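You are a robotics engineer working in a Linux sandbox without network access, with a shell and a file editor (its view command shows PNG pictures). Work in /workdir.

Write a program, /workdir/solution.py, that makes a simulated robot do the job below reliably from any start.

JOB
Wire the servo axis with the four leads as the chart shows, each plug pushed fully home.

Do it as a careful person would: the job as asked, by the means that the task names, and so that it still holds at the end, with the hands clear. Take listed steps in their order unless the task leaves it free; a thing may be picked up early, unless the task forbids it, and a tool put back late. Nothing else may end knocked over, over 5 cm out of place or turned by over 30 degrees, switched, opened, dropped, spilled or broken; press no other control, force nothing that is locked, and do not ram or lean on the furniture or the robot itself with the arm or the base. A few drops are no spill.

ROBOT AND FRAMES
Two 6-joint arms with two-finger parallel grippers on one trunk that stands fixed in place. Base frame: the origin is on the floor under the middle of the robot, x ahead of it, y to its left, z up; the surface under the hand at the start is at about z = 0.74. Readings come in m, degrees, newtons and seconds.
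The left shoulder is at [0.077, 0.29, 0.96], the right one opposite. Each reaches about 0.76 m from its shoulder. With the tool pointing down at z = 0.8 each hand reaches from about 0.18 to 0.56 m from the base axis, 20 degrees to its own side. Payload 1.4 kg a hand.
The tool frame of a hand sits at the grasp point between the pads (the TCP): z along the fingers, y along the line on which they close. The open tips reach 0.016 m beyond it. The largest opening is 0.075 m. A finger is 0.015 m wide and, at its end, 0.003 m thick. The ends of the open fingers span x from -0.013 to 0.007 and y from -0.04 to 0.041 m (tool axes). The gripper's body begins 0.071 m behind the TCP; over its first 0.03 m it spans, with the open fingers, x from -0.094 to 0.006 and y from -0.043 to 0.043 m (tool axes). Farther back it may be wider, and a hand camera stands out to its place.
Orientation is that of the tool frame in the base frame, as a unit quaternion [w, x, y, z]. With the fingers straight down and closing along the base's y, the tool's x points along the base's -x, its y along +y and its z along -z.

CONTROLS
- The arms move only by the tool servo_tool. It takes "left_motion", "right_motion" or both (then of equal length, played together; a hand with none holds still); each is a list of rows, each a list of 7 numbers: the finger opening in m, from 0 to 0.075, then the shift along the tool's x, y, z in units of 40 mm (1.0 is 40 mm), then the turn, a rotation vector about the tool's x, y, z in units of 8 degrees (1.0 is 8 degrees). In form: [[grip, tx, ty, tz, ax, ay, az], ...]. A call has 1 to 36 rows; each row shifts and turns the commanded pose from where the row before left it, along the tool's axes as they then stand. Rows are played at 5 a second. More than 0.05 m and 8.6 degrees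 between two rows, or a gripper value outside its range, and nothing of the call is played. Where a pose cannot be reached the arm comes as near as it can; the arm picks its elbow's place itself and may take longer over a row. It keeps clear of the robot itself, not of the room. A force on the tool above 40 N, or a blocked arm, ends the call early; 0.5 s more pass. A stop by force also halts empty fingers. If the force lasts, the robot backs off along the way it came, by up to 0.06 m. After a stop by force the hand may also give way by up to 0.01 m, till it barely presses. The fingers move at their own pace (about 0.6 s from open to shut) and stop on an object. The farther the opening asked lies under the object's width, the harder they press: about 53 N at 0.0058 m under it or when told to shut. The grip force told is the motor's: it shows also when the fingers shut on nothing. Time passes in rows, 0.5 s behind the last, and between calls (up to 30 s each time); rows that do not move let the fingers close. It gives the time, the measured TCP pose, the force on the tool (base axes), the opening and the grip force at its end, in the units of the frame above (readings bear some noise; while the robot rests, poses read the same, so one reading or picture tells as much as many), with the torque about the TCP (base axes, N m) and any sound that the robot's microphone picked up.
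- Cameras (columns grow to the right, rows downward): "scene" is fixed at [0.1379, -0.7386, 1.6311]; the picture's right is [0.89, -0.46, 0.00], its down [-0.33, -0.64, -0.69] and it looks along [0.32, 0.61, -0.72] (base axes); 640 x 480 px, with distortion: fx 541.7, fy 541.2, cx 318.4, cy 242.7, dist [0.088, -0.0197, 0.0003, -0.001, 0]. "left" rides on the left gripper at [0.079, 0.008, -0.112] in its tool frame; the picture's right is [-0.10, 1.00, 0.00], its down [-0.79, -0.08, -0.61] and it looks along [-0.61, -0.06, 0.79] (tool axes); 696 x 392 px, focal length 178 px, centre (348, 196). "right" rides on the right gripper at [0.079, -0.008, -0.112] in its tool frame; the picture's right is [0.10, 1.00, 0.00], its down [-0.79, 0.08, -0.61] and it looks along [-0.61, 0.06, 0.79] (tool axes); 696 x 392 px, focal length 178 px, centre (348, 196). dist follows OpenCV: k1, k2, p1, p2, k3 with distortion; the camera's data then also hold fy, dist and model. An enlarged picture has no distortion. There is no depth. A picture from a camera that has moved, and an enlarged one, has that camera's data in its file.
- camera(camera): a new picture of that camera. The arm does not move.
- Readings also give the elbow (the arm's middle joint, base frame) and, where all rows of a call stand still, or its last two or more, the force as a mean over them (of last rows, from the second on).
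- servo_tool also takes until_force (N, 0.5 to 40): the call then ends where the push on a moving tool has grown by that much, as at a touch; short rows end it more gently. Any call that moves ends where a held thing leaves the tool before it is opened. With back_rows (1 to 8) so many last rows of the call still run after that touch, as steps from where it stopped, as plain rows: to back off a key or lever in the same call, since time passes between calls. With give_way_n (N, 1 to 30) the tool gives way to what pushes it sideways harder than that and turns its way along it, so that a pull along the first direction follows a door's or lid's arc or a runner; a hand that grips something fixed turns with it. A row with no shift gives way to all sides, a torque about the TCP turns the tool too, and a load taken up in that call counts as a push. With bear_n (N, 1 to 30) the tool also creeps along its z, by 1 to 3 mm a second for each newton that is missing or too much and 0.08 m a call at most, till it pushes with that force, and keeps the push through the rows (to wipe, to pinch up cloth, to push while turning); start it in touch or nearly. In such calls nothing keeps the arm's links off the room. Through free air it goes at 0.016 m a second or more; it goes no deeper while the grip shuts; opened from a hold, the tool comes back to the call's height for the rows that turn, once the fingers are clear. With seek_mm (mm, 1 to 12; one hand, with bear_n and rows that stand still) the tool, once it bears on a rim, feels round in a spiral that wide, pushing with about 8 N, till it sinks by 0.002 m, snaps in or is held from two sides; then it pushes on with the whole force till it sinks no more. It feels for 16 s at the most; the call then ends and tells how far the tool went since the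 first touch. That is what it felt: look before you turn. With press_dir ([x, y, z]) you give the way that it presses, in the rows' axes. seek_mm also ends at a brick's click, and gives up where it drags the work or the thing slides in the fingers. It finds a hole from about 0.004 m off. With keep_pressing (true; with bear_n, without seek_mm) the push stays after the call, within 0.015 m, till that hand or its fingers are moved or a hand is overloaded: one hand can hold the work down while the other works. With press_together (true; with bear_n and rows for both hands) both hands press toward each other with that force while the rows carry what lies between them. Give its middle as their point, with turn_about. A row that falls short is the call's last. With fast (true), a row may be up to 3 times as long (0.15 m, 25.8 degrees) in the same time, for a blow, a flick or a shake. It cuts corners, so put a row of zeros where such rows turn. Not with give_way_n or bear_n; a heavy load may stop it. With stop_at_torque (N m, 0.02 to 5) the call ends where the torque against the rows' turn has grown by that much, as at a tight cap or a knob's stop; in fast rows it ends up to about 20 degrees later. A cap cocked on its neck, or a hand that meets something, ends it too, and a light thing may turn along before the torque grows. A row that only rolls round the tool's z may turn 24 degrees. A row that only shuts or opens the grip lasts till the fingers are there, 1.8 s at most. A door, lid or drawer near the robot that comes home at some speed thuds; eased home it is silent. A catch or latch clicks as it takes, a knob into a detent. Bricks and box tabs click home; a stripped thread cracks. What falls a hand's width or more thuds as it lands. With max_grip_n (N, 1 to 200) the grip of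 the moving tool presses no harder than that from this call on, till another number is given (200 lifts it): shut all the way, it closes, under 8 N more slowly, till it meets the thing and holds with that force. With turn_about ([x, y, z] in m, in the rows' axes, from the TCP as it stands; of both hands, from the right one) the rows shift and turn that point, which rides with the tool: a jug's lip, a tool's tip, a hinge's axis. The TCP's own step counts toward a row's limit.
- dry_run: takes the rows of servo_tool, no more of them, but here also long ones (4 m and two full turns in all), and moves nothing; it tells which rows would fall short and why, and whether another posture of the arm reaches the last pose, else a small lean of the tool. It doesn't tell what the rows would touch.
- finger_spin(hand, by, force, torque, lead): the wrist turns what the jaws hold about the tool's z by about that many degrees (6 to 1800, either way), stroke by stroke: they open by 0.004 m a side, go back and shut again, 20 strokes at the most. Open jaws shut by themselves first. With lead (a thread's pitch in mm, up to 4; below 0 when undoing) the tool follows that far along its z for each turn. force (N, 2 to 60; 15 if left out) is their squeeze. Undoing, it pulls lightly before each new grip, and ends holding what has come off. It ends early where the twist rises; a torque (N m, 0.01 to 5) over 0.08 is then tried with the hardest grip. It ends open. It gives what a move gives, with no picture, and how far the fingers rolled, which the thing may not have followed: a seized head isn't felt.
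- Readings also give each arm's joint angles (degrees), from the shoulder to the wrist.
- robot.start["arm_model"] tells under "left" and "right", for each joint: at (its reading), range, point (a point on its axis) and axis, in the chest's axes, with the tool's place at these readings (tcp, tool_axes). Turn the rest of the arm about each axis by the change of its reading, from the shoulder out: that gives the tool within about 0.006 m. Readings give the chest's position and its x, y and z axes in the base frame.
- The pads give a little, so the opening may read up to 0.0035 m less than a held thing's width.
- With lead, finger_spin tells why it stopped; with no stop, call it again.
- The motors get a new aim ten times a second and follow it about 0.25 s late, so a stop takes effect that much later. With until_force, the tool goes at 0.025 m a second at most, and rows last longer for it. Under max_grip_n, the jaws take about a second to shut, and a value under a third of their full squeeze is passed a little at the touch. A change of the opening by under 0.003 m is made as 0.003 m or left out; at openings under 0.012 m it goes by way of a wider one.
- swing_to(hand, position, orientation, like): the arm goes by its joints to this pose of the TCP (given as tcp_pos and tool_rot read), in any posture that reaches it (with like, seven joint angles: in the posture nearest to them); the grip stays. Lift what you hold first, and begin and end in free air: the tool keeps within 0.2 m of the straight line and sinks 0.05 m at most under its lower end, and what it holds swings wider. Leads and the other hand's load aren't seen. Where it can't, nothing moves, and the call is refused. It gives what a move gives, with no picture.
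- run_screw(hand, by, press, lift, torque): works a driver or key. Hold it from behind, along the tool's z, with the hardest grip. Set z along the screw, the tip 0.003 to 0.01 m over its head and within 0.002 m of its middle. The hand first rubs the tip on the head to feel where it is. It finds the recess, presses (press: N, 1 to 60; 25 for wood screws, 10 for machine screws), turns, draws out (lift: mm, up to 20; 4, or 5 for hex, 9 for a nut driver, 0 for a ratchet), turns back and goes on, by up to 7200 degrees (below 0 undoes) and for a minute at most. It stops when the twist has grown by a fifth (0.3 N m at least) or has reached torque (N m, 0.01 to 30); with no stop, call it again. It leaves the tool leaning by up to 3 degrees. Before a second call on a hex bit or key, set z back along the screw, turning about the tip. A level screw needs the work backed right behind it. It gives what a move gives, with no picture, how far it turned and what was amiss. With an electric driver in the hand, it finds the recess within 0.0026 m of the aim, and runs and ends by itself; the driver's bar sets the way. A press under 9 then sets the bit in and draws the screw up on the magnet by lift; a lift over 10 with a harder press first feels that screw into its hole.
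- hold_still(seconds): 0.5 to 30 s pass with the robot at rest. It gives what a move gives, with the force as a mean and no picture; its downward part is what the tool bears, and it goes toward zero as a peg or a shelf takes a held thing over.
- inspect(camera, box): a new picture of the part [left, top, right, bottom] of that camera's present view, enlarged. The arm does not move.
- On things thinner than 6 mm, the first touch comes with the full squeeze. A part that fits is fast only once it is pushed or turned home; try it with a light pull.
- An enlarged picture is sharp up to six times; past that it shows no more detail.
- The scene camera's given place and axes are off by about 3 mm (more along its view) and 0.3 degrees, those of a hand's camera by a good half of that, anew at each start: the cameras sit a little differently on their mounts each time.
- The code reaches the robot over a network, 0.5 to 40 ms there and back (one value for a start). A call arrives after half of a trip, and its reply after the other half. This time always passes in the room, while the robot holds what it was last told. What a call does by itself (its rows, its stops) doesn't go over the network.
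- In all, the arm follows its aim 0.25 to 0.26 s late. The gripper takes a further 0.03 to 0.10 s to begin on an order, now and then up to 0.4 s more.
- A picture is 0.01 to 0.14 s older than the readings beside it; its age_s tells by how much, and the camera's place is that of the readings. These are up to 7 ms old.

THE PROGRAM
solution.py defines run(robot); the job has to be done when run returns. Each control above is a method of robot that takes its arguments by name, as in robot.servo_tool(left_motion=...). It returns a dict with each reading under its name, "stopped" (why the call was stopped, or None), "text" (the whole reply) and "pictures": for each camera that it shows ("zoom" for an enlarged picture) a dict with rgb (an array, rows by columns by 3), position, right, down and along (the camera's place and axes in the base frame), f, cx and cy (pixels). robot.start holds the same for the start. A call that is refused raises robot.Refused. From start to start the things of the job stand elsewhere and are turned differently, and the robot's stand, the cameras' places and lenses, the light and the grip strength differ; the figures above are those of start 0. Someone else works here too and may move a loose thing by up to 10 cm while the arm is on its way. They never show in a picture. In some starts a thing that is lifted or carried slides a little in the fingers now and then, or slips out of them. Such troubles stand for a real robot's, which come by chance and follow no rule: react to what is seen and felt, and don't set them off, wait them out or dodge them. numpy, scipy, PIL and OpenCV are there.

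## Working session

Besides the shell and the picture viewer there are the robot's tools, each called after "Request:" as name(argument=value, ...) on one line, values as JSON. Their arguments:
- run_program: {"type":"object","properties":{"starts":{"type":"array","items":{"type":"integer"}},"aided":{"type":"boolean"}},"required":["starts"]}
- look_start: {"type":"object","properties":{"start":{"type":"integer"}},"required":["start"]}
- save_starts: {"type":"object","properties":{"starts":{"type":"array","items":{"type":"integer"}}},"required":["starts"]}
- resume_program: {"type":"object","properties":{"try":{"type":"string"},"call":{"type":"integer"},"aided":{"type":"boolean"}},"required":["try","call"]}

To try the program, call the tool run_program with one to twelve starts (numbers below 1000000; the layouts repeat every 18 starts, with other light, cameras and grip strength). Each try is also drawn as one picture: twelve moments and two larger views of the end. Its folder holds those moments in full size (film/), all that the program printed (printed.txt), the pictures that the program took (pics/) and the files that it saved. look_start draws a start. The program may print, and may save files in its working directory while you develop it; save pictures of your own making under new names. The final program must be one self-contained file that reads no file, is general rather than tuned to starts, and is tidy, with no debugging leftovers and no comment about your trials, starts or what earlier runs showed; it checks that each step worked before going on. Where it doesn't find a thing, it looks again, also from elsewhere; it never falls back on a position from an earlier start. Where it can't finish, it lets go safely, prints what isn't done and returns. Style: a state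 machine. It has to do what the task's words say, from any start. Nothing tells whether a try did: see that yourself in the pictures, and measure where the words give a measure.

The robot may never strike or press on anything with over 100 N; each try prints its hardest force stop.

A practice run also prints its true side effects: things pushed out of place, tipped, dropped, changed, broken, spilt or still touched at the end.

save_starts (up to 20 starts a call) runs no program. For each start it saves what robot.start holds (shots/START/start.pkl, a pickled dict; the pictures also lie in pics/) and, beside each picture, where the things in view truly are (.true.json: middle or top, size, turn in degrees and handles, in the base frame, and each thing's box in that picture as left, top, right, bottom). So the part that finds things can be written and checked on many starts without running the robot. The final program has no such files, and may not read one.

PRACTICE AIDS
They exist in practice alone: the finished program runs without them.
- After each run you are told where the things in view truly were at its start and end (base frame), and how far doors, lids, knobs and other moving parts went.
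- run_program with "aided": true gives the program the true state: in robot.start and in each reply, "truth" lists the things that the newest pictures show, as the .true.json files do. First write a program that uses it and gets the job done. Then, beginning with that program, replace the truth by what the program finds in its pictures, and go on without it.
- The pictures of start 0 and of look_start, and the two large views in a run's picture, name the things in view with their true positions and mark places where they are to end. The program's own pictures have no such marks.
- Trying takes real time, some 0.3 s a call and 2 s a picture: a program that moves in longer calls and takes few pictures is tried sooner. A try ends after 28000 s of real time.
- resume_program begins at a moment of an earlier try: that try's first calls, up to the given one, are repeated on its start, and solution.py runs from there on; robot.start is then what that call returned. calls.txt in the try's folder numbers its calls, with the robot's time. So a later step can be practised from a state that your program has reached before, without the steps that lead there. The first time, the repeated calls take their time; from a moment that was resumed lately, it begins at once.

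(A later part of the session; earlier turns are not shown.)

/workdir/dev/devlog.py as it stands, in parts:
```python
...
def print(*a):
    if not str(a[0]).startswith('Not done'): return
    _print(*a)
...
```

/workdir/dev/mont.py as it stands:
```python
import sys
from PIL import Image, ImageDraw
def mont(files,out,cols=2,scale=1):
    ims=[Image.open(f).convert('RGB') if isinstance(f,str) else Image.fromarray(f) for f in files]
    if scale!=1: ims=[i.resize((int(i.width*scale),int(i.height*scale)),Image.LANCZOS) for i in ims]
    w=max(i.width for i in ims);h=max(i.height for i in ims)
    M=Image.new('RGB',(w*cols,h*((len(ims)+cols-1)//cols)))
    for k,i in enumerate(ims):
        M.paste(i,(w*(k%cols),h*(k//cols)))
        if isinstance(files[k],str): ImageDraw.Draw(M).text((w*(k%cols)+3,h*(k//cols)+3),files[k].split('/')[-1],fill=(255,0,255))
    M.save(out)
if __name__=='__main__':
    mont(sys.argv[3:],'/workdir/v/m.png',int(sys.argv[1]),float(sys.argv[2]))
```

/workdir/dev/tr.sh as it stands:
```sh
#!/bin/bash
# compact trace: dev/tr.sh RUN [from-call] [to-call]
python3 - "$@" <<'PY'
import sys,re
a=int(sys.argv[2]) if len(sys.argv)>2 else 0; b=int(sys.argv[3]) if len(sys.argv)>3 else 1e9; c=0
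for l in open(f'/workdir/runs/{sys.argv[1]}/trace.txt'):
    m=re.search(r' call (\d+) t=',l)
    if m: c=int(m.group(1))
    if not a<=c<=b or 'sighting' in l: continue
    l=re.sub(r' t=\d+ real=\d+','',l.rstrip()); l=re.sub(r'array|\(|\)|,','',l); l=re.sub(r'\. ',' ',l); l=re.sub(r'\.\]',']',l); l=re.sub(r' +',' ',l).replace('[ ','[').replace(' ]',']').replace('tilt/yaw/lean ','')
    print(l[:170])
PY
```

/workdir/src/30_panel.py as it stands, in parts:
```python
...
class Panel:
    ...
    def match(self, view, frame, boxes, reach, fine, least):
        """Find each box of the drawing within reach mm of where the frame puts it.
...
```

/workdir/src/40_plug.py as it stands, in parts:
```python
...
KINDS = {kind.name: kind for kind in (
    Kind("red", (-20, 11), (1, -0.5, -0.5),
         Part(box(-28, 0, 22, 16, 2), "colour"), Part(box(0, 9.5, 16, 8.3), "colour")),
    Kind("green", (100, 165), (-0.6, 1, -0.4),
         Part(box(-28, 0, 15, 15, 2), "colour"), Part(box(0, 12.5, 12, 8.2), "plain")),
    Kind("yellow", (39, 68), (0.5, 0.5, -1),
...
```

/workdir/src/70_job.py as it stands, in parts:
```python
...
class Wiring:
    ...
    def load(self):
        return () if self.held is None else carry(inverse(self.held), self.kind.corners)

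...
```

```bash
cd /workdir && dev/tr.sh 038_start98 35 200 | cut -c1-150
```

```text
FIND drive IN call 35
 plug 38 [538.4 382.1 743.7] [90.3 0.4 0.2] true [[529 392 747] 91.0 90]
 plug 39 [447 380 746] [89.8 0.1 0.5] true [[439 390 747] 91.0 90]
 grasp 10 0 0 False 18 False true [[439 390 747] 91.0 90 [529 392 747] 91.0 90]
REACH drive IN call 39
 plug 41 [537.3 377.5 746.3] [89.8 0.1 -0.3] true [[529 392 747] 91.0 90]
GRIP drive IN call 43
 held 46 True tip [-15.1 -0.4 -6.3] [9 -1 1.3] w 0.014 0.66
DRAW_OUT drive IN call 46
PUT_DOWN drive IN call 47
SHIFT_GRIP drive IN call 49
 SETBACK the hand did not get behind the plug
LET_GO drive IN call 53
FIND drive IN call 55
 plug 58 [415.2 69.7 742] [6.9 8.9 88.3] true [[410 78 749] -6.0 88]
 grasp 10 0 0 False 18 True true [[244 175 682] 2.0 34 [410 78 749] -6.0 88]
REACH drive IN call 58
 plug 60 [412.2 68.3 747.8] [5.3 -1.7 82.1] true [[410 78 749] -6.0 88]
 plug 62 [413.5 69.7 747.3] [5.3 -1.6 81.8] true [[410 78 749] -6.0 88]
GRIP drive IN call 64
 held 67 True tip [-13.7 -0.4 -7.5] [12 -0 0] w 0.0142 0.62
DRAW_OUT drive IN call 67
PUT_DOWN drive IN call 67
SHIFT_GRIP drive IN call 69
LET_GO drive IN call 69
FIND drive IN call 71
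 plug 74 [439.5 66.6 745.1] [34.9 -1 83.8] true [[436 77 748] 19.0 88]
 grasp 25 0 0 False 18 True true [[244 177 662] 11.0 26 [436 77 748] 19.0 88]
REACH drive IN call 74
 plug 76 [437.9 66.5 747.2] [34.4 -1.6 84.2] true [[436 77 748] 19.0 88]
GRIP drive IN call 78
 held 81 True tip [-16.1 -0.6 -3.9] [24 -0 0] w 0.014 0.58
DRAW_OUT drive IN call 81
PUT_DOWN drive IN call 81
SHIFT_GRIP drive IN call 83
LET_GO drive IN call 83
FIND drive IN call 85
 plug 88 [448.5 211.6 754.3] [12 14.5 24.1] true [[443 221 758] -175.0 103]
 grasp 10 0 0 False 18 False true [[298 222 554] 78.0 3 [443 221 758] -175.0 103]
REACH drive IN call 88
 plug 90 [447.5 210.1 756.1] [11.3 13.6 -31.1] true [[443 221 758] -175.0 103]
GRIP drive IN call 91
 SETBACK the fingers did not close on the plug alone
LET_GO drive IN call 92
FIND drive IN call 94
 plug 97 [448 213.2 754.8] [13.5 15 24.4] true [[443 223 757] -174.0 103]
 grasp 25 0 0 False 18 False true [[298 222 554] 78.0 3 [443 223 757] -174.0 103]
REACH drive IN call 97
 plug 99 [446.3 212.1 755.7] [12.7 12.4 -33] true [[443 223 757] -174.0 103]
GRIP drive IN call 102
 SETBACK the fingers did not close on the plug alone
LET_GO drive IN call 103
FIND drive IN call 105
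 plug 108 [447 213.1 754] [15.8 12.9 24.7] true [[441 224 759] -173.0 105]
 grasp 10 0 0 False 10 False true [[298 222 554] 79.0 3 [441 224 759] -173.0 105]
REACH drive IN call 108
 plug 110 [445.2 213.3 757.8] [15.7 15.1 -34] true [[441 224 759] -173.0 105]
GRIP drive IN call 111
 SETBACK the fingers did not close on the plug alone
LET_GO drive IN call 112
FIND drive IN call 114
 plug 117 [447.1 214.1 754.8] [15.9 13.2 23.6] true [[441 224 759] -173.0 105]
 SETBACK no plug to take hold of
 grasp None None true [[298 222 554] 79.0 3 [441 224 759] -173.0 105]
DRAG drive IN call 117
HAUL drive IN call 121
LET_GO drive IN call 122
FIND drive IN call 124
 plug 127 [434.3 333 745.8] [27.7 6 32.6] true [[429 339 751] -142.0 89]
 grasp -5 0 -28 False 18 False true [[313 273 544] 113.0 3 [429 339 751] -142.0 89]
REACH drive IN call 143
 plug 145 [435.4 328.8 749.7] [35.9 -1.1 38] true [[429 339 751] -142.0 89]
 plug 147 [434.6 328.9 750.1] [35.9 -1.2 38.1] true [[429 339 751] -142.0 89]
GRIP drive IN call 149
 held 152 True tip [-14 -0.3 -3] [-4 -1 1.3] w 0.014 0.61
DRAW_OUT drive IN call 152
PUT_DOWN drive IN call 152
SHIFT_GRIP drive IN call 154
 ! 156 stopped in row 5 left hand: the held thing left the tool; the commanded pose is now the measured one ['stopped in row 5 left hand: the held thi
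 SETBACK the hand did not get behind the plug
LET_GO drive IN call 156
FIND drive IN call 158
 plug 161 [440.8 234 750.6] [10.6 11.6 21.4] true [[435 244 753] -174.0 97]
 grasp 10 0 0 False 18 False true [[292 266 550] 63.0 2 [435 244 753] -174.0 97]
REACH drive IN call 161
 plug 163 [440.1 232.9 751.2] [9.7 7.6 -32.9] true [[435 244 753] -174.0 97]
GRIP drive IN call 164
 SETBACK the fingers did not close on the plug alone
LET_GO drive IN call 165
FIND drive IN call 167
 plug 170 [440.9 232.3 749.5] [9.1 11.9 24.9] true [[435 242 753] -175.0 97]
 grasp 25 0 0 False 18 False true [[291 267 550] 62.0 3 [435 242 753] -175.0 97]
REACH drive IN call 170
 plug 172 [438.9 231.8 751.2] [8.4 7.2 -32.1] true [[435 242 753] -175.0 97]
GRIP drive IN call 174
 SETBACK the fingers did not close on the plug alone
LET_GO drive IN call 175
FIND drive IN call 177
 plug 180 [440.9 231.7 749.7] [8.1 13.2 26] true [[435 242 753] -176.0 97]
 grasp 10 0 0 False 10 False true [[291 267 550] 62.0 3 [435 242 753] -176.0 97]
REACH drive IN call 180
 plug 182 [439.5 230.9 751.1] [7.4 7.6 -32.5] true [[435 242 753] -176.0 97]
GRIP drive IN call 185
 SETBACK the fingers did not close on the plug alone
LET_GO drive IN call 186
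FIND drive IN call 188
 plug 191 [441.1 231.8 749.1] [8 12.5 26.7] true [[435 242 753] -176.0 97]
 SETBACK no plug to take hold of
 grasp None None true [[291 267 550] 62.0 3 [435 242 753] -176.0 97]
DRAG drive IN call 191
HAUL drive IN call 195
LET_GO drive IN call 196
FIND drive IN call 198
 plug 201 [420.6 283.6 751.4] [-36.3 1 63] true [[415 294 751] 148.0 91]
 grasp 10 0 0 False 18 True true [[295 304 522] 106.0 1 [415 294 751] 148.0 91]
```

View /workdir/runs/038_start98/film.png

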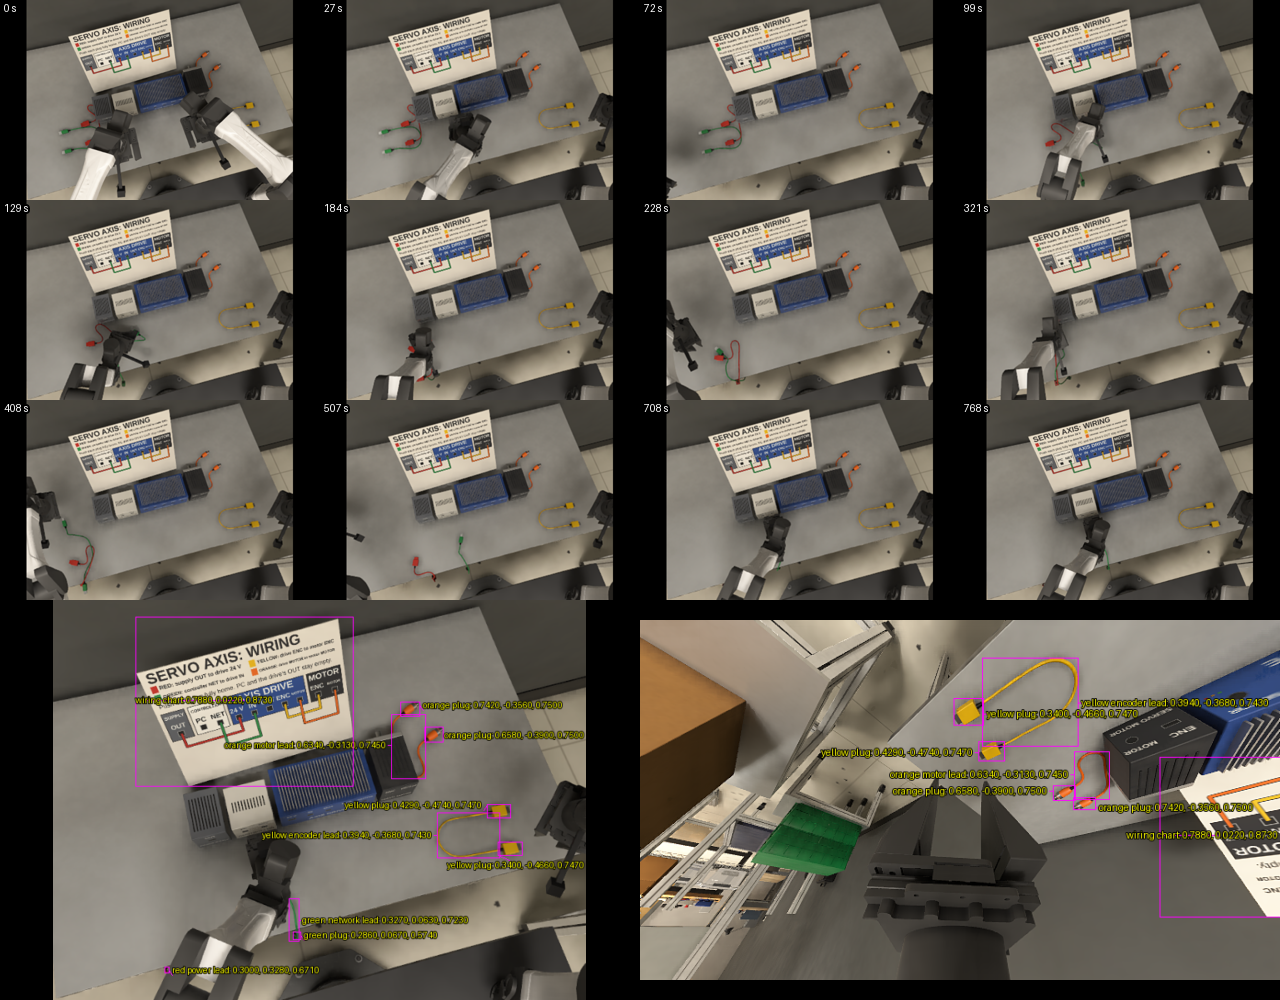

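```bash
cd /workdir/dev && cat t_wide.py && python3 t_wide.py 3 0.9 038_start98:35:90
```

```text
from lib import *
# usage: t_wide.py cols scale run:from:to ...   (wide lookout pictures only)
ims=[]
for a in sys.argv[3:]:
    r,lo,hi=a.split(':'); start,log=loadrun('/workdir/runs/'+r); base=pickle.load(open(f'/workdir/runs/{r}/log.pkl','rb')).get('base',0)
    for i,e in enumerate(log):
        c=i+1+base
        if int(lo)<=c<=int(hi) and 'pic' in e and e['args']['box'][2]-e['args']['box'][0]>500:
            s=float(sys.argv[2]); im=cv2.resize(view_of(e).rgb.clip(0,255).astype(np.uint8),None,fx=s,fy=s,interpolation=cv2.INTER_AREA); cv2.putText(im,r[-2:]+' '+str(c),(4,16),0,.5,(255,0,255),1); ims.append(im)
mont(ims[:12],'/workdir/v/m.png',int(sys.argv[1]))
```

View /workdir/v/m.png

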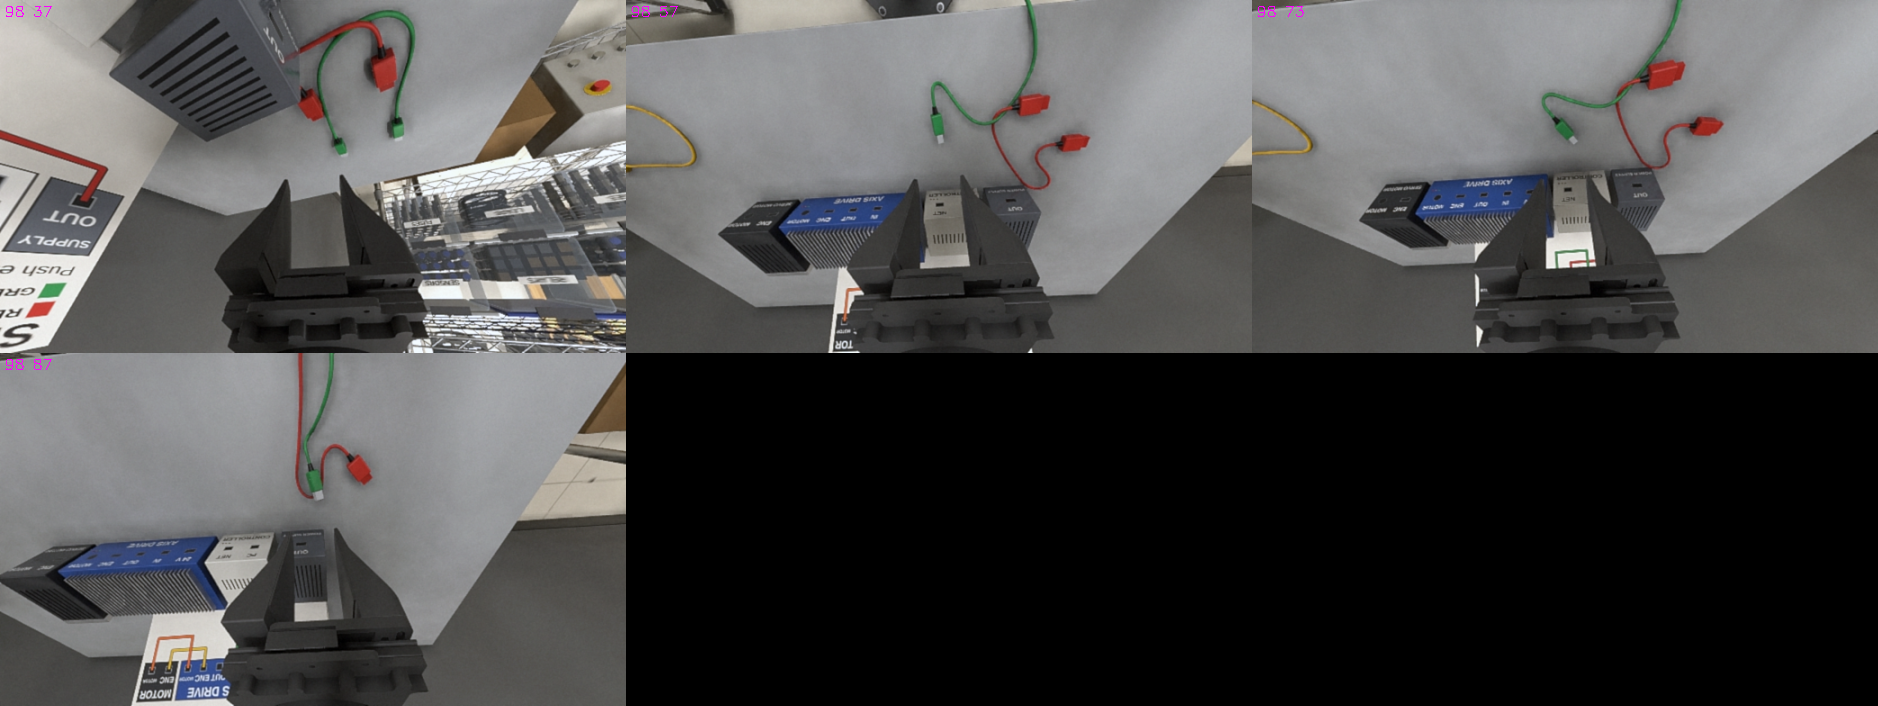

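```bash
cd /workdir && dev/tr.sh 038_start80 237 400 | grep -v "^DRAW_OUT\|^LET_GO\|^REACH\|^GRIP" | cut -c1-140; cd dev;  python3 t_wide.py 4 0.75 038_start80:237:400
```

```text
CHOOSE drive 24 V call 237
FIND supply OUT call 237
 plug 240 [466.3 -15.9 751.3] [159 1.1 9] true [[467 -4 751] 161.0 90]
 grasp 46 0 14 True 18 False true [[467 -4 751] 161.0 90 [516 7 785] 0.0 90]
 plug 242 [467.3 -17.3 751.4] [159.7 0.9 11] true [[467 -4 751] 161.0 90]
 SETBACK the fingers did not get down
FIND supply OUT call 246
 plug 249 [472.9 -46.6 754.3] [-169.3 11.2 -15.4] true [[474 -35 754] -169.0 100]
 grasp -20 12 14 False 18 False true [[474 -35 754] -169.0 100 [516 7 785] 0.0 90]
 plug 251 [472.9 -46.6 754.3] [-169.3 11.2 -15.4] true [[474 -35 754] -169.0 100]
 SETBACK the fingers did not get down
FIND supply OUT call 254
 plug 257 [472.8 -46.4 754.3] [-169.1 10.9 -15.4] true [[474 -35 754] -169.0 100]
 grasp -20 12 28 False 18 False true [[474 -35 754] -169.0 100 [514 7 784] 2.0 95]
 plug 259 [472.8 -46.4 754.3] [-169.1 10.9 -15.4] true [[474 -35 754] -169.0 100]
 held 263 True tip [-8.2 0.1 -1.7] [-29 1 -1.1] w 0.0211 0.58
PUT_DOWN supply OUT call 263
SHIFT_GRIP supply OUT call 266
 SETBACK the fingers did not close on the plug alone
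FIND supply OUT call 272
 plug 275 [423 142.6 750.7] [60.7 0.8 17.3] true [[418 154 754] 62.0 90]
 grasp 42 0 0 False 18 False true [[418 154 754] 62.0 90 [513 9 785] -6.0 91]
 plug 277 [422 143 752.9] [60.4 0.1 125.2] true [[418 154 754] 62.0 90]
 plug 279 [422.3 142.2 751.9] [60.3 -0.6 124.9] true [[418 154 754] 62.0 90]
 held 286 True tip [-14 0 -9.2] [10 -0 0] w 0.0151 0.3
PUT_DOWN supply OUT call 286
SHIFT_GRIP supply OUT call 288
FIND supply OUT call 290
 plug 293 [442.8 142.3 750.2] [35.2 0.6 97.9] true [[439 155 752] 36.0 90]
 grasp 25 0 0 False 18 True true [[439 155 752] 36.0 90 [513 8 785] -5.0 91]
 plug 295 [443.4 142.6 750.9] [35.3 0.1 98.1] true [[439 155 752] 36.0 90]
 held 301 True tip [-14 0 -7.7] [25 -0 0] w 0.0151 0.32
PUT_DOWN supply OUT call 301
SHIFT_GRIP supply OUT call 303
FIND supply OUT call 305
 plug 308 [466.1 195.6 749.8] [7.5 0.5 89.9] true [[461 208 751] 73.0 90]
 grasp 25 0 0 False 18 True true [[461 208 751] 73.0 90 [513 8 785] -6.0 91]
 plug 310 [467.9 195.2 749.2] [7.1 0.2 90] true [[461 208 751] 73.0 90]
 held 315 True tip [-14 0 -7.7] [25 -0 0] w 0.015 0.26
PUT_DOWN supply OUT call 315
SHIFT_GRIP supply OUT call 317
FIND supply OUT call 319
 plug 322 [478.9 196.8 750.4] [28.5 0.6 87.2] true [[474 210 751] -150.0 90]
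 grasp 42 0 0 False 18 True true [[474 210 751] -150.0 90 [513 8 785] -6.0 91]
 plug 324 [480.4 199 750] [28.5 0 87.6] true [[474 210 751] -150.0 90]
 held 329 True tip [-14 0 -6.2] [42 -0 0] w 0.0151 0.37
PUT_DOWN supply OUT call 329
 SETBACK the plug did not get to the free table
FIND supply OUT call 332
 plug 335 [479.5 198.6 749.3] [27.3 0.7 87.1] true [[474 211 751] -152.0 90]
 grasp 42 0 0 False 18 True true [[474 211 751] -152.0 90 [513 8 785] -5.0 91]
 plug 337 [480.5 199 749.7] [26.9 0.1 87.7] true [[474 211 751] -152.0 90]
 held 343 True tip [-13.1 2 -4] [39 -2.5 -0.1] w 0.0151 0.4
PUT_DOWN supply OUT call 343
 SETBACK the plug had to be laid down again
SHIFT_GRIP supply OUT call 345
FIND supply OUT call 347
 plug 350 [375.5 174.6 747.9] [51.7 -0.6 90.5] true [[371 184 751] -162.0 90]
 grasp 10 0 0 False 18 True true [[371 184 751] -162.0 90 [513 8 785] -5.0 91]
 plug 352 [375.5 174.2 749] [51.4 0.3 90] true [[371 184 751] -162.0 90]
 held 356 True tip [-14 0 -9.2] [10 -0 0] w 0.0151 0.34
PUT_DOWN supply OUT call 356
 SETBACK the plug had to be laid down again
SHIFT_GRIP supply OUT call 358
FIND supply OUT call 360
 plug 363 [415.6 190.1 748.8] [42.9 -0.1 87.3] true [[410 202 751] -136.0 90]
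 grasp 10 0 0 False 18 True true [[410 202 751] -136.0 90 [513 8 785] -5.0 91]
 plug 365 [415.8 190.4 749.3] [43 0.5 87.6] true [[410 202 751] -136.0 90]
 held 370 True tip [-14 0 -9.2] [10 -0 0] w 0.0151 0.33
PUT_DOWN supply OUT call 370
 SETBACK the plug had to be laid down again
SHIFT_GRIP supply OUT call 372
FIND supply OUT call 374
 plug 377 [416.1 175 748.5] [33.7 5.2 90.6] true [[411 185 751] -170.0 90]
 grasp 10 0 0 False 18 True true [[411 185 751] -170.0 90 [513 8 785] -4.0 91]
 plug 379 [416.1 174 749.6] [32.9 0.1 90] true [[411 185 751] -170.0 90]
 held 384 True tip [-14 0 -9.2] [10 -0 0] w 0.0151 0.33
PUT_DOWN supply OUT call 384
 SETBACK the plug had to be laid down again
SHIFT_GRIP supply OUT call 386
FIND supply OUT call 388
 plug 391 [445 180.2 750.6] [29 0.9 89.5] true [[440 193 751] -151.0 90]
 grasp 25 0 0 False 18 True true [[440 193 751] -151.0 90 [513 8 785] -3.0 91]
 plug 393 [446.2 180.4 749.4] [28.9 0.3 89.8] true [[440 193 751] -151.0 90]
 held 397 True tip [-14 0 -7.7] [25 -0 0] w 0.0151 0.33
PUT_DOWN supply OUT call 397
 SETBACK the plug had to be laid down again
Traceback most recent call last:
 File "solution.py" line 2037 in run
 state = state
 File "solution.py" line 1983 in g
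 if _time.time - T0 > globals.get'WATCHDOG' 1900: raise RuntimeError'watchdog'
 ^^^^^^^^^^^^^^^^^^^^^^^^^^^^^^
RuntimeError: watchdog
```

View /workdir/v/m.png

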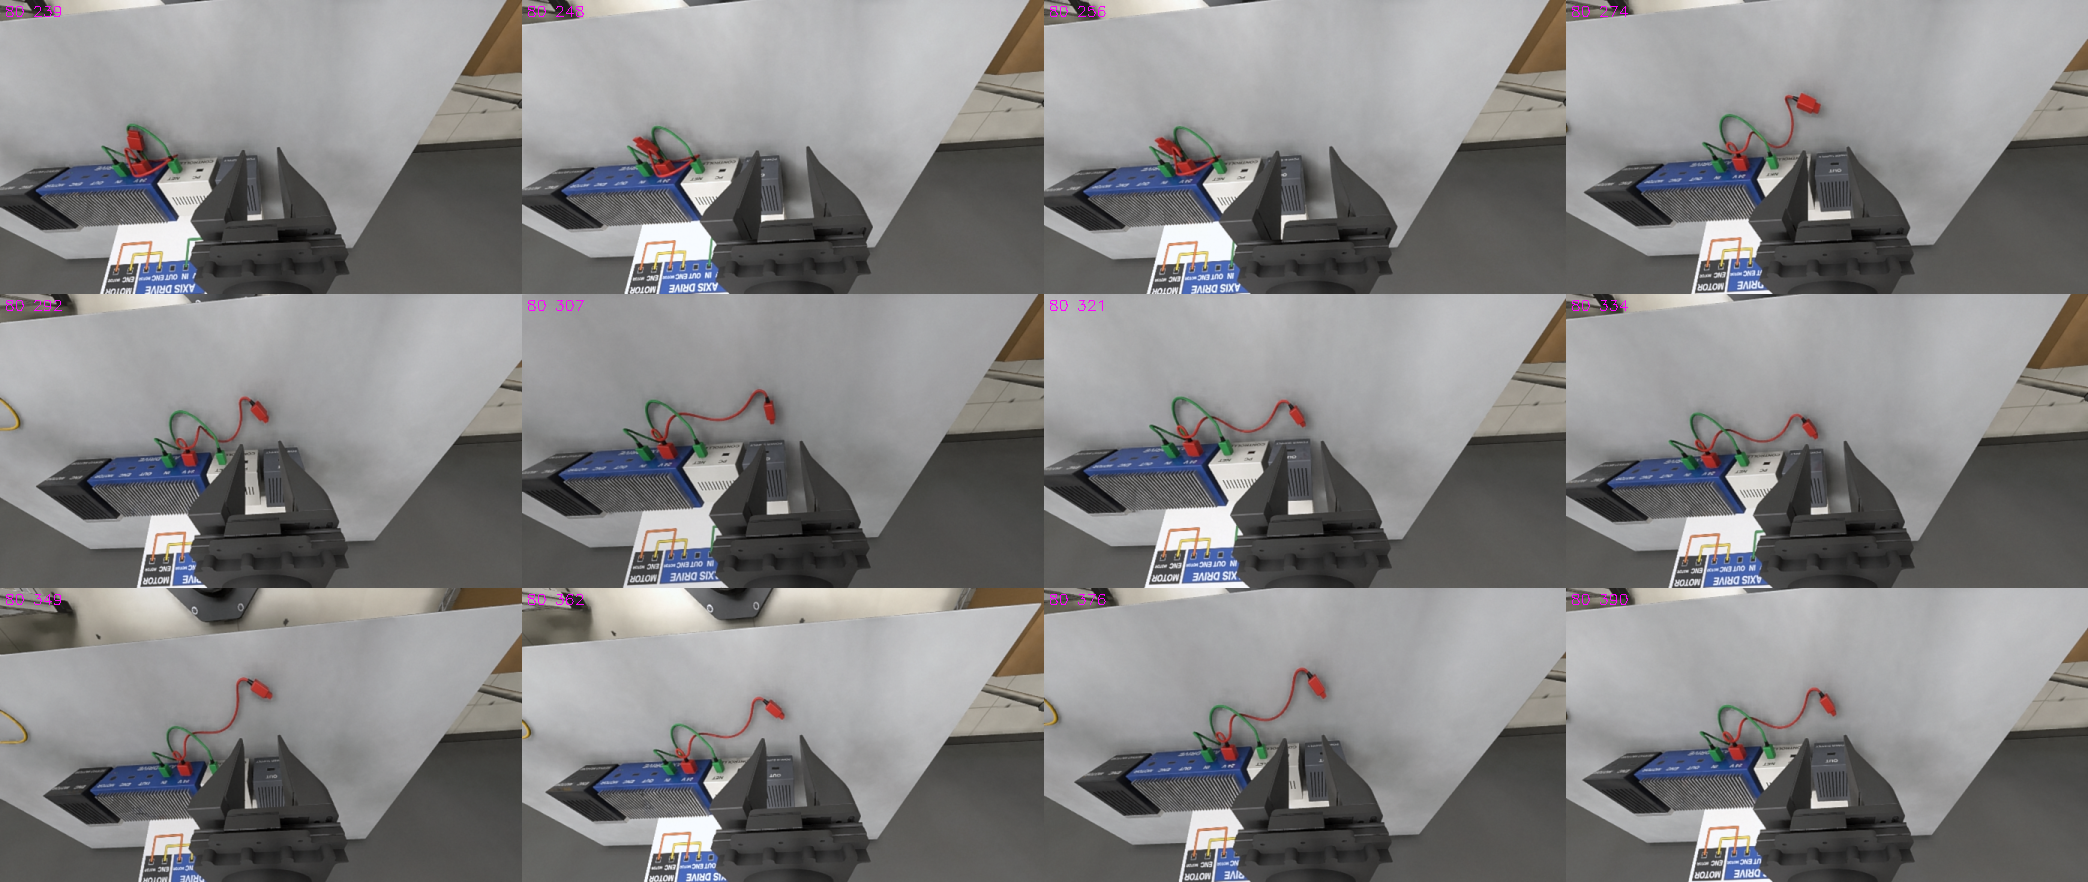

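```bash
cd /workdir && cat dev/lib.py | head -60; cat > dev/t_side.py <<'EOF'
from lib import *
import glob,re,os
for d in sorted(glob.glob('/workdir/runs/03[3-9]_start*')+glob.glob('/workdir/runs/04*_start*')):
    if not os.path.exists(d+'/trace.txt'): continue
    L=open(d+'/trace.txt').read().split('\n')
    try: D=pickle.load(open(d+'/log.pkl','rb'))
    except Exception: continue
    log,base=D['log'],D.get('base',0)
    side=False; out=[]; pend=None; sock=''
    for l in L:
        m=re.match(r'   held (\d+) True .* w ([\d.]+)',l)
        if m: w=float(m.group(2))
        m=re.match(r'(SHIFT_GRIP) (.*) call (\d+)',l)
        if m:
            c=int(m.group(3)); e=log[c-base-1]; col=e['notes']['colour']; k=KINDS[col]
            if abs(w-k.height)<abs(w-k.width):
                arm=[a for a in e['args'] if a.endswith('_motion')][0][:-7]
                q=e['readings'][arm+'_tool_rot']; R=Rotation.from_quat([*q[1:],q[0]]).as_matrix()
                pend=(m.group(2),c,col,round(np.degrees(np.arcsin(R[2,1]))))
        m=re.match(r'   plug (\d+) \[(.*?)\] \[(.*?)\]',l)
        if m and pend:
            hp=[float(x) for x in m.group(3).split()]; out.append(f"{pend[0][-3:]}@{pend[1]} {pend[2][0]} lean{pend[3]} ->h{hp[0]:.0f} r{hp[2]:.0f}"); pend=None
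    if out: print(os.path.basename(d), ' | '.join(out))
EOF
cd dev && python3 t_side.py
```

```text
import pickle,time,sys,glob,json,os
for _f in sorted(glob.glob('/workdir/src/[1-4]*.py')): exec(compile(open(_f).read(),_f,'exec'))
np.set_printoptions(precision=2,suppress=True,linewidth=200)
sys.path.insert(0,'/workdir/dev')
from mont import mont
def draw_plug(view,frame,kind,im=None,up=1):
    if im is None: im=cv2.resize(view.rgb.clip(0,255).astype(np.uint8),None,fx=up,fy=up,interpolation=cv2.INTER_CUBIC)
    p,n,o=outline_points(view,frame,kind)
    for u,k in zip((view.pixels(frame,p)+.5)*up-.5,o): cv2.circle(im,tuple((u*16).round().astype(int).tolist()),14,[(0,255,255),(255,0,255),(0,80,255),(0,255,0)][k],-1,cv2.LINE_AA,4)
    return im
def loadpic(p):
    c={k:np.array(v) if isinstance(v,list) else v for k,v in json.load(open(p+'.json')).items()}
    c['rgb']=np.array(Image.open(p+'.png').convert('RGB')); return c
def true_frame(t):
    k=KINDS[t['name'].split()[0]];R=level((t['yaw']+90)*DEG,(t['tilt']-90)*DEG)
    return pose(np.array(t['centre'])+R@[(k.length-k.nose)/2,0,0],R)
def loadrun(d):
    L=pickle.load(open(d+'/log.pkl','rb'))
    files=[f for f in sorted(glob.glob(d+'/pics/*.png'),key=lambda f:int(f.split('/')[-1].split('_')[0])) if not f.split('/')[-1].startswith('000_')]
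    pics=[p for e in L['log'] for p in (e['out'].get('pictures') or {}).values()]
    assert len(files)==len(pics),(len(files),len(pics))
    class Lazy(dict):
        def __getitem__(s,k):
            return np.array(Image.open(s['file']).convert('RGB')) if k=='rgb' else dict.__getitem__(s,k)
    i=0
    for e in L['log']:
        for k,p in (e['out'].get('pictures') or {}).items():
            e['pic']=Lazy(p,file=files[i]);i+=1
    return L['start'],L['log']
def all_truth(start,log):
    out={}
    for e in [start]+[x['out'] for x in log]:
        for t in e.get('truth',[]):
            if 'lead' not in t['name']: out[t['name'],tuple(round(c,2) for c in t['centre'])]=t
    return list(out.values())
def tool_of(r,side):
    w,x,y,z=r[side+'_tool_rot']; return pose(r[side+'_tcp_pos'],Rotation.from_quat([x,y,z,w]).as_matrix())
def show(T): return f"{T[:3,3]*1000} {turn_vector(T)/DEG}"
def view_of(e):
    v=View(e['pic'],e.get('balance',np.ones(3)))
    if 'camera' in e: v.camera=e['camera']
    return v
def hpr(F): return np.array([heading_of(F),np.arcsin(F[2,0]),np.arctan2(F[2,1],F[2,2])])/DEGTraceback (most recent call last):
  File "/workdir/dev/t_side.py", line 16, in <module>
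    if abs(w-k.height)<abs(w-k.width):
           ^
NameError: name 'w' is not defined
```

```bash
cd /workdir && cat src/40_plug.py
```

```text
# ---------------------------------------------------------------- the plugs
# A plug's frame has x along its nose, y across its width and z up, with the origin in the
# shoulder that lies against the panel once it is home. Sizes are in millimetres.

def box(begin, end, width, height, rounding=0.0):
    corners = np.array([(x, a * (width / 2 - rounding), b * (height / 2 - rounding))
                        for x in (begin + rounding, end - rounding) for a in (-1, 1) for b in (-1, 1)])
    if rounding:
        octant = np.array([(a, b, 4 - a - b) for a in range(5) for b in range(5 - a)], float)
        octant *= rounding / np.linalg.norm(octant, axis=1, keepdims=True)
        corners = np.concatenate([corner + octant * np.sign(corner - corners.mean(0)) for corner in corners])
    return corners * MM


def lathe(*rings):
    """A round part from its rings, each as its place along x and its diameter."""
    around = np.linspace(0, 2 * np.pi, 32, endpoint=False)
    return np.concatenate([np.c_[np.full(32, x), d / 2 * np.cos(around), d / 2 * np.sin(around)]
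                           for x, d in rings]) * MM


class Part:
    """A convex piece of a plug; look is "colour", "black" or "plain"."""

    def __init__(self, points, look):
        self.points, self.look = points, look
        self.planes = np.unique(ConvexHull(points).equations.round(6), axis=0)

    def hides(self, eye, points, grown):
        """Which points the part, grown by that much, hides from the eye."""
        start = self.planes[:, :3] @ eye + self.planes[:, 3] - grown
        rate = (points - eye) @ self.planes[:, :3].T
        with np.errstate(divide="ignore", invalid="ignore"):
            crossing = -start / rate
        enters = np.where(rate < 0, crossing, 0).max(axis=1)
        leaves = np.where(rate > 0, crossing, 1).min(axis=1)
        return enters < leaves


class Kind:
    """The shape and colour of one lead's plugs."""

    def __init__(self, name, hues, tint, body, nose, *trim, is_round=False):
        self.name, self.hues, self.tint, self.is_round = name, hues, np.array(tint, np.float32), is_round
        self.width, self.height = np.ptp(body.points[:, 1:], axis=0)
        self.length, self.nose = -body.points[:, 0].min(), nose.points[:, 0].max()
        self.middle = np.array([-self.length / 2, 0, 0])
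        rear = -self.length / MM
        self.parts = [body, nose, Part(lathe((rear, 8.2), (rear - 10.2, 5.6)), "black"), *trim]
        self.corners = box(rear, self.nose / MM, self.width / MM, self.height / MM)
        face = body.points[body.points[:, 0] < 0.7 * MM - self.length] * (0, 1, 1)
        self.rims = [Part(np.concatenate([face - [self.length + x, 0, 0] for x in (0, 0.1 * MM)]), "colour"),
                     Part(lathe((rear - 10.2, 5.6), (rear - 10.3, 5.6)), "black")]
        self.cable = Part(lathe((rear - 10.2, 4), (rear - 22, 4)), "colour")

    def covers(self, plug, place):
        """Whether the place lies on a plug with that pose, as seen from above."""
        x, y, _ = carry(inverse(upright(plug, self)[0]), place)
        return -self.length - 8 * MM < x < self.nose + 5 * MM and abs(y) < self.width / 2 + 3 * MM

    def mask(self, view, slack=0):
        """Where the picture has this lead's colour; burnt-out pixels may be off in hue by the slack."""
        hue, saturation, value = cv2.split(cv2.cvtColor(view.rgb, cv2.COLOR_RGB2HSV))
        low, high = self.hues
        vivid = (saturation > np.interp(value, (215, 245), (0.34, 0.22))) & (saturation * value > 22)
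        coloured = ((hue - low) % 360 < high - low + slack * (value > 235)) & vivid
        return cv2.morphologyEx(coloured.astype(np.uint8), cv2.MORPH_CLOSE, np.ones((3, 3)))


KINDS = {kind.name: kind for kind in (
    Kind("red", (-20, 11), (1, -0.5, -0.5),
         Part(box(-28, 0, 22, 16, 2), "colour"), Part(box(0, 9.5, 16, 8.3), "colour")),
    Kind("green", (100, 165), (-0.6, 1, -0.4),
         Part(box(-28, 0, 15, 15, 2), "colour"), Part(box(0, 12.5, 12, 8.2), "plain")),
    Kind("yellow", (39, 68), (0.5, 0.5, -1),
         Part(box(-32, 0, 26, 15, 2), "colour"), Part(box(0, 8.5, 15, 5.7), "plain")),
    Kind("orange", (12, 38), (1, -0.2, -0.8),
         Part(lathe((-34, 14), (-23.8, 20), (-8.8, 20)), "colour"), Part(lathe((0, 11.8), (11.5, 11.8)), "plain"),
         Part(lathe((-8.8, 20.2), (-0.4, 20.2)), "plain"), is_round=True),
)}


def outline_points(view, frame, kind, *more):
    """Points on the visible outlines of a plug's parts, their outward normals in the picture, and their parts."""
    eye = inverse(frame)[:3, 3]
    points, normals, owners = [], [], []
    for index, part in enumerate([*kind.parts, *more]):
        pixels = view.pixels(frame, part.points)
        ring = cv2.convexHull(pixels.astype(np.float32), returnPoints=False).ravel()
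        after = np.roll(ring, -1)
        edges = pixels[after] - pixels[ring]
        lengths = np.maximum(np.hypot(*edges.T), 1e-9)
        ends = np.cumsum(lengths)
        stations = np.arange(0.5, ends[-1], max(2.0, view.f / np.linalg.norm(eye) * 0.7 * MM))
        on = np.searchsorted(ends, stations)
        share = ((ends[on] - stations) / lengths[on])[:, None]
        found = share * part.points[ring[on]] + (1 - share) * part.points[after[on]]
        outward = edges[on][:, ::-1] * (1, -1) / lengths[on, None]
        outward *= np.sign(np.sum(outward * (pixels[ring[on]] - pixels.mean(0)), axis=1))[:, None]
        nearer = found + 0.6 * MM * (eye - found) / np.linalg.norm(eye)
        free = np.ones(len(found), bool)
        for other in kind.parts:
            if other is not part:
                free &= ~other.hides(eye, nearer, 0.1 * MM)
        points.append(found[free])
        normals.append(outward[free])
        owners.append(np.full(free.sum(), index))
    return np.concatenate(points), np.concatenate(normals), np.concatenate(owners)


def find_edges(view, frame, kind, reach):
    """Look across the plug's outline for the picture's edges, up to reach pixels to either side.

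    Gives the outline's points, normals and parts, the edges' pixels and how clear each edge is (0 to 1).
    """
    points, normals, owners = outline_points(view, frame, kind)
    pixels = view.pixels(frame, points)
    inside = view.holds(pixels, 3)
    points, normals, owners, pixels = points[inside], normals[inside], owners[inside], pixels[inside]
    if len(points) == 0:
        return points, normals, owners, pixels, np.zeros(0)
    steps = np.arange(-int(reach) - 4, int(reach) + 5)
    lines = pixels[:, None] + steps[:, None] * normals[:, None]
    along = (normals[:, ::-1] * (1, -1))[:, None]
    rgb = sum(sample(view.rgb, lines + side * along) for side in (-1, 0, 1)) / 3
    rgb = cv2.GaussianBlur(rgb, (5, 1), 0.9)
    outer, inner = rgb[:, 3:-1] + rgb[:, 4:], rgb[:, 1:-3] + rgb[:, :-4]
    total = (outer + inner).mean(axis=2) + 40
    tinted = (inner - outer) @ kind.tint / total
    darker = (outer - inner).max(axis=2) / total * (inner.max(axis=2) < 1.1 * inner.min(axis=2) + 60)
    changed = np.abs((outer - inner).mean(axis=2)) / total
    looks = np.array([part.look for part in kind.parts])[owners][:, None]
    strength = np.where(looks == "colour", tinted, np.where(looks == "black", darker, changed))
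    offsets = steps[2:-2]
    peaks = (strength[:, 1:-1] >= strength[:, :-2]) & (strength[:, 1:-1] >= strength[:, 2:])
    best = 1 + np.argmax(peaks * strength[:, 1:-1] / (1 + (offsets[1:-1] / reach) ** 2), axis=1)
    rows = np.arange(len(points))
    height = strength[rows, best]
    found = offsets[best] + peak_shift(strength[rows, best - 1], height, strength[rows, best + 1])
    clear = np.clip((height - 0.03) / 0.15, 0, 1) * peaks[rows, best - 1]
    return points, normals, owners, pixels + found[:, None] * normals, clear


def track_plug(view, frame, kind, prior, reach):
    """Fit the plug to the picture from a pose that is up to reach metres off.

    Gives the pose, and for the body and the nose the share of its visible outline that lies on an edge.
    """
    sharpness = view.f / frame[2, 3]
    last = max(1.5, 0.5 * MM * sharpness)
    for search in np.r_[np.geomspace(max(reach * sharpness, last), last, 5), last]:
        points, normals, owners, targets, clear = find_edges(view, frame, kind, search)
        if np.sum(owners == 0) < 8:
            return frame, 0.0, 0.0
        plain = np.array([part.look == "plain" for part in kind.parts])[owners]
        weights = clear * np.where(plain, 0.5 if search < 1.5 * MM * sharpness else 0.1, 1.0) / 4
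        frame, miss = fit_pose(view, frame, points, targets, normals, weights, max(search / 4, 0.5), prior)
    borne = np.clip(3 * clear, 0, 1) * (np.abs(miss) < last)
    return frame, borne[owners == 0].mean(), (borne[owners == 1].sum() + 4) / (np.sum(owners == 1) + 8)


class Ground:
    """A square of the table as a picture shows it: where it has a lead's colour, is dark, or can be seen at all."""

    GAINS = {"colour": (2, -0.5, -1), "black": (-0.5, 2.5, -1), "plain": (-1, 0, 0), "around": (-0.4, 0, 0)}
    STENCIL = 52 * MM

    def __init__(self, view, kind, room, centre, reach, step, thickness=None):
        self.view, self.kind, self.step, self.eye = view, kind, step, view.camera[:3, 3]
        self.border = round(self.STENCIL / step)
        offsets = step * np.arange(-round(reach / step) - self.border, round(reach / step) + self.border + 1)
        height = max(centre[2], TABLE_Z + (thickness or kind.height) / 2)
        self.spots = np.stack(np.meshgrid(centre[0] + offsets, centre[1] + offsets, height), -1)[:, :, 0]
        pixels = view.pixels(inverse(view.camera), self.spots)
        seen = view.holds(pixels) & ~room.hides(self.eye, self.spots) & (np.abs(self.spots[..., 0] - 0.54) < 0.34)
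        own, brightness = sample(kind.mask(view), pixels) * seen, sample(view.rgb.max(axis=2), pixels)
        own = np.maximum(own, sample(kind.mask(view, 35), pixels) * seen * cv2.dilate(own, self.disc(18 * MM)))
        usual = np.percentile(brightness[own > 0], 70) if own.any() else 0
        gleam = brightness > min(max(0.95 * usual, 1.1 * np.median(brightness)), 245)
        own = np.maximum(own, gleam * cv2.morphologyEx(own, cv2.MORPH_CLOSE, self.disc(7 * MM)))
        dark = seen * (brightness < 0.4 * usual)
        self.maps = np.dstack([own, dark, seen]).astype(np.float32)

    def disc(self, diameter):
        return cv2.getStructuringElement(cv2.MORPH_ELLIPSE, (2 * round(diameter / self.step / 2) + 1,) * 2)

    def thick_spots(self):
        """Places where the colour is too thick to be a cable alone, the thickest first."""
        disc = self.disc(12 * MM).astype(np.float32)
        density = cv2.filter2D(self.maps[..., 0], -1, disc / disc.sum())
        density += 0.3 * cv2.GaussianBlur(self.maps[..., 0], (0, 0), 7 * MM / self.step)
        found = []
        while density.max() > 0.85:
            found.append(self.spots[np.unravel_index(density.argmax(), density.shape)])
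            density[np.linalg.norm(self.spots - found[-1], axis=2) < 14 * MM] = 0
        return found

    def cable_spots(self):
        """Level frames along the thin, clear stretches of the colour."""
        own = self.maps[..., 0] > 0
        depth = cv2.distanceTransform(own.astype(np.uint8), cv2.DIST_L2, 5)
        ridge = self.spots[own & (depth >= cv2.dilate(depth, np.ones((3, 3))))]
        coloured, frames = self.spots[own], []
        for spot in ridge:
            if all(np.linalg.norm(spot - frame[:3, 3]) > 8 * MM for frame in frames):
                near = coloured[np.linalg.norm(coloured - spot, axis=1) < 12 * MM, :2] - spot[:2]
                squares, axes = np.linalg.eigh(near.T @ near / len(near))
                if squares[0] < (2.2 * MM) ** 2 and squares[1] > (5.5 * MM) ** 2:
                    frames.append(pose(spot, level(wrap(2 * np.arctan2(axes[1, 1], axes[0, 1])) / 2)))
        return frames

    def cells(self, points):
        """The columns and rows in which the picture shows those points."""
        rays = points - self.eye
        flat = self.eye + rays * (self.spots[0, 0, 2] - self.eye[2]) / np.minimum(rays[..., 2:], -0.01)
        return (flat - self.spots[0, 0])[..., :2] / self.step

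    def stencil(self, plug):
        """The gain of each map round a plug with that pose, scaled so that a perfect match gives about 1."""
        corner = self.cells(carry(plug, self.kind.middle)) - self.border
        parts, eye = self.kind.parts + [self.kind.cable], carry(inverse(plug), self.eye)
        labels = np.zeros((2 * self.border + 1,) * 2, np.uint8)
        for index in np.argsort([-abs(eye[0] - part.points[:, 0].mean()) for part in parts]):
            hull = cv2.convexHull(np.round(8 * (self.cells(carry(plug, parts[index].points)) - corner)).astype(np.int32))
            cv2.fillConvexPoly(labels, hull, int(index) + 2, shift=3)
        labels[(cv2.dilate(labels, self.disc(10 * MM)) > 0) & (cv2.dilate(labels, self.disc(2 * MM)) == 0)] = 1
        gains = np.array([(0, 0, 0), self.GAINS["around"], *(self.GAINS[part.look] for part in parts)], np.float32)[labels]
        return gains / np.float32(1 + np.sum(gains[..., :2] > 0))

    def likeness(self, plug):
        middle = tuple(map(float, self.cells(carry(plug, self.kind.middle))))
        return np.sum(self.stencil(plug) * cv2.getRectSubPix(self.maps, (2 * self.border + 1,) * 2, middle))

    def likely(self, attitudes, count):
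        """The few poses with these attitudes that cover the colours best."""
        spots = self.spots[self.border:-self.border, self.border:-self.border]
        centre = spots.mean(axis=(0, 1))
        remote = 0.3 * np.linalg.norm(spots - centre, axis=2) / 0.05
        found = []
        for axes in attitudes:
            plug = pose(centre, axes) @ pose(-self.kind.middle)
            scores = cv2.matchTemplate(self.maps, self.stencil(plug), cv2.TM_CCORR) - remote
            best = np.unravel_index(scores.argmax(), scores.shape)
            found.append((scores[best], pose(spots[best] - centre) @ plug))
        chosen = []
        for _, plug in sorted(found, key=lambda entry: -entry[0]):
            if len(chosen) < count and all(gap(plug, other)[0] > 0.012 or gap(plug, other)[1] > 25 * DEG for other in chosen):
                chosen.append(plug)
        return chosen

    def plug(self, expected=None):
        """The pose of the plug that lies about the middle of the square, or None.

        An expected attitude is tried first. Most plugs lie flat, so other attitudes have to fit clearly better.
        """
        def all_round(pitches, rolls):
            return [level(*np.radians([heading, pitch, roll])) for heading in range(0, 360, 12) for pitch in pitches
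                    for roll in rolls if roll == 0 or not self.kind.is_round]

        rounds = [(all_round([0], [0]), 0.0), (all_round([0], [90]), 0.06),
                  (all_round([-25, 25], [0, 90]) + all_round([0], [-40, 40]), 0.15)]
        if expected is not None:
            rounds.insert(0, ([level(heading * DEG) @ expected[:3, :3] for heading in (-8, 0, 8)], -0.12))
        camera, best, support, found = self.view.camera, 1.4, 0.0, None
        for attitudes, handicap in rounds:
            if handicap > 0.1 and support > 0.85:
                break
            for guess in self.likely(attitudes, 3):
                guess = inverse(camera) @ guess
                frame, body, nose = track_plug(self.view, guess, self.kind, (guess, spread_of(6, 10)), 4 * MM)
                score = self.likeness(camera @ frame) + body + 0.4 * nose - handicap
                if score > best:
                    best, support, found = score, body, camera @ frame
        return found


class Edges:
    """How clearly the picture changes across a direction: in any way, and away from a lead's colour."""

    def __init__(self, view, tint, blur):
        smooth = np.log(cv2.GaussianBlur(view.rgb, (0, 0), blur) + 12)
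        down, right = (blur * np.gradient(smooth, axis=axis) for axis in (0, 1))
        self.tensor = np.dstack([(a * b).sum(axis=2) for a, b in ((right, right), (right, down), (down, down))])
        self.fading = -np.dstack([right @ tint, down @ tint])

    def across(self, pixels, normals, coloured):
        """How clear an edge lies at each point of an outline; from -0.2 to 1."""
        xx, xy, yy = np.moveaxis(sample(self.tensor, pixels), -1, 0)
        x, y = normals.T
        square = np.maximum(xx * x * x + 2 * xy * x * y + yy * y * y, 0)
        change = np.maximum(np.sqrt(square) - np.sqrt(np.maximum(xx + yy - square, 0)), 0)
        fading = np.sum(sample(self.fading, pixels) * normals, axis=-1)
        change, fading = change / (change + 0.06), np.maximum(fading / (np.abs(fading) + 0.02), -0.2)
        return np.where(coloured, 0.3 * change + 0.7 * fading, change)


def held_plug(view, kind, expected):
    """The pose in the view of the plug between the fingers, and how clearly it shows (0 to 1).

    It may have slid along the pads or turned about the grip; less often it is wedged askew.
    """
    def frame_at(shift, angles):
        return expected @ pose(kind.middle + shift, level(*angles)) @ pose(-kind.middle)

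    # blur in mm; then steps, and their number to either side, for x, y, z in mm and yaw, pitch, roll in degrees
    stages = ((0.4, (3, 0.6, 0.6, 5, 4, 0), (2, 1, 16, 2, 8, 0)), (0.3, (2, 0.4, 0.4, 2.5, 2, 4), (1, 2, 2, 1, 1, 3)),
              (0.17, (1, 0.2, 0.2, 1, 1, 1.3), (3, 3, 5, 2, 3, 1)))
    best, sharpness = np.zeros(6), view.f / expected[2, 3]
    count = len(outline_points(view, expected, kind)[0])
    for blur, steps, halves in stages:
        edges, found = Edges(view, kind.tint, blur * MM * sharpness), []
        ranges = [middle + step * np.arange(-half, half + 1)
                  for middle, step, half in zip(best, np.multiply(steps, spread_of(1, 1)), halves)]
        shifts = grid(*ranges[:3])
        for angles in grid(*ranges[3:5], [0] if kind.is_round else ranges[5]):
            frame = frame_at(best[:3], angles)
            points, normals, owners = outline_points(view, frame, kind, *kind.rims)
            apart = cdist(*[view.pixels(frame, points)] * 2) > 1.2 * MM * sharpness
            single = np.all(apart | (owners[:, None] <= owners), axis=1)
            pixels = view.pixels(expected, carry(inverse(expected) @ frame, points[single]) + (shifts - best[:3])[:, None])
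            clear = edges.across(pixels, normals[single], owners[single] == 0)
            slid = (shifts[:, 0] / 0.004) ** 2 + (shifts[:, 2] / 0.003) ** 2 + (angles[1] / (5 * DEG)) ** 2
            askew = np.sum((angles[::2] / (2 * DEG)) ** 2)
            scores = (clear - 0.25).sum(axis=1) / count - 0.035 * np.log1p(slid) - 0.02 * np.log1p(askew)
            index = np.argmax(scores)
            found.append((scores[index], clear[index].mean(), *shifts[index], *angles))
        clarity, best = max(found)[1], np.array(max(found)[2:])
    return frame_at(best[:3], best[3:]), clarity


def proud_by(view, kind, home):
    """How far a plug stands out of the socket that has that pose in the view, its yaw, and how clearly it shows."""
    edges, found = Edges(view, kind.tint, 0.3 * MM * view.f / home[2, 3]), []
    points, normals, owners = outline_points(view, home, kind)
    points, normals, owners = (values[owners != 1] for values in (points, normals, owners))
    shifts = grid(np.arange(-12, 1.1, 0.25), np.arange(-1, 1.1, 0.25), 0) * MM
    for yaw in np.arange(-12, 13, 3) * DEG:
        pixels = view.pixels(home, points @ level(yaw).T + shifts[:, None])
        clear = edges.across(pixels, normals, owners == 0).mean(axis=1)
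        found.append((-shifts[clear.argmax(), 0], yaw, clear.max()))
    return max(found, key=lambda entry: entry[2])


def upright(plug, kind):
    """The plug's frame, rolled so that z points up, and whether fingers that close level will have it on its side."""
    roll = np.arctan2(plug[2, 1], plug[2, 2])
    on_side = not kind.is_round and abs(wrap(2 * roll)) / 2 > np.arctan2(kind.height, kind.width)
    return plug @ pose(axes=level(0, 0, -roll)), on_side
```

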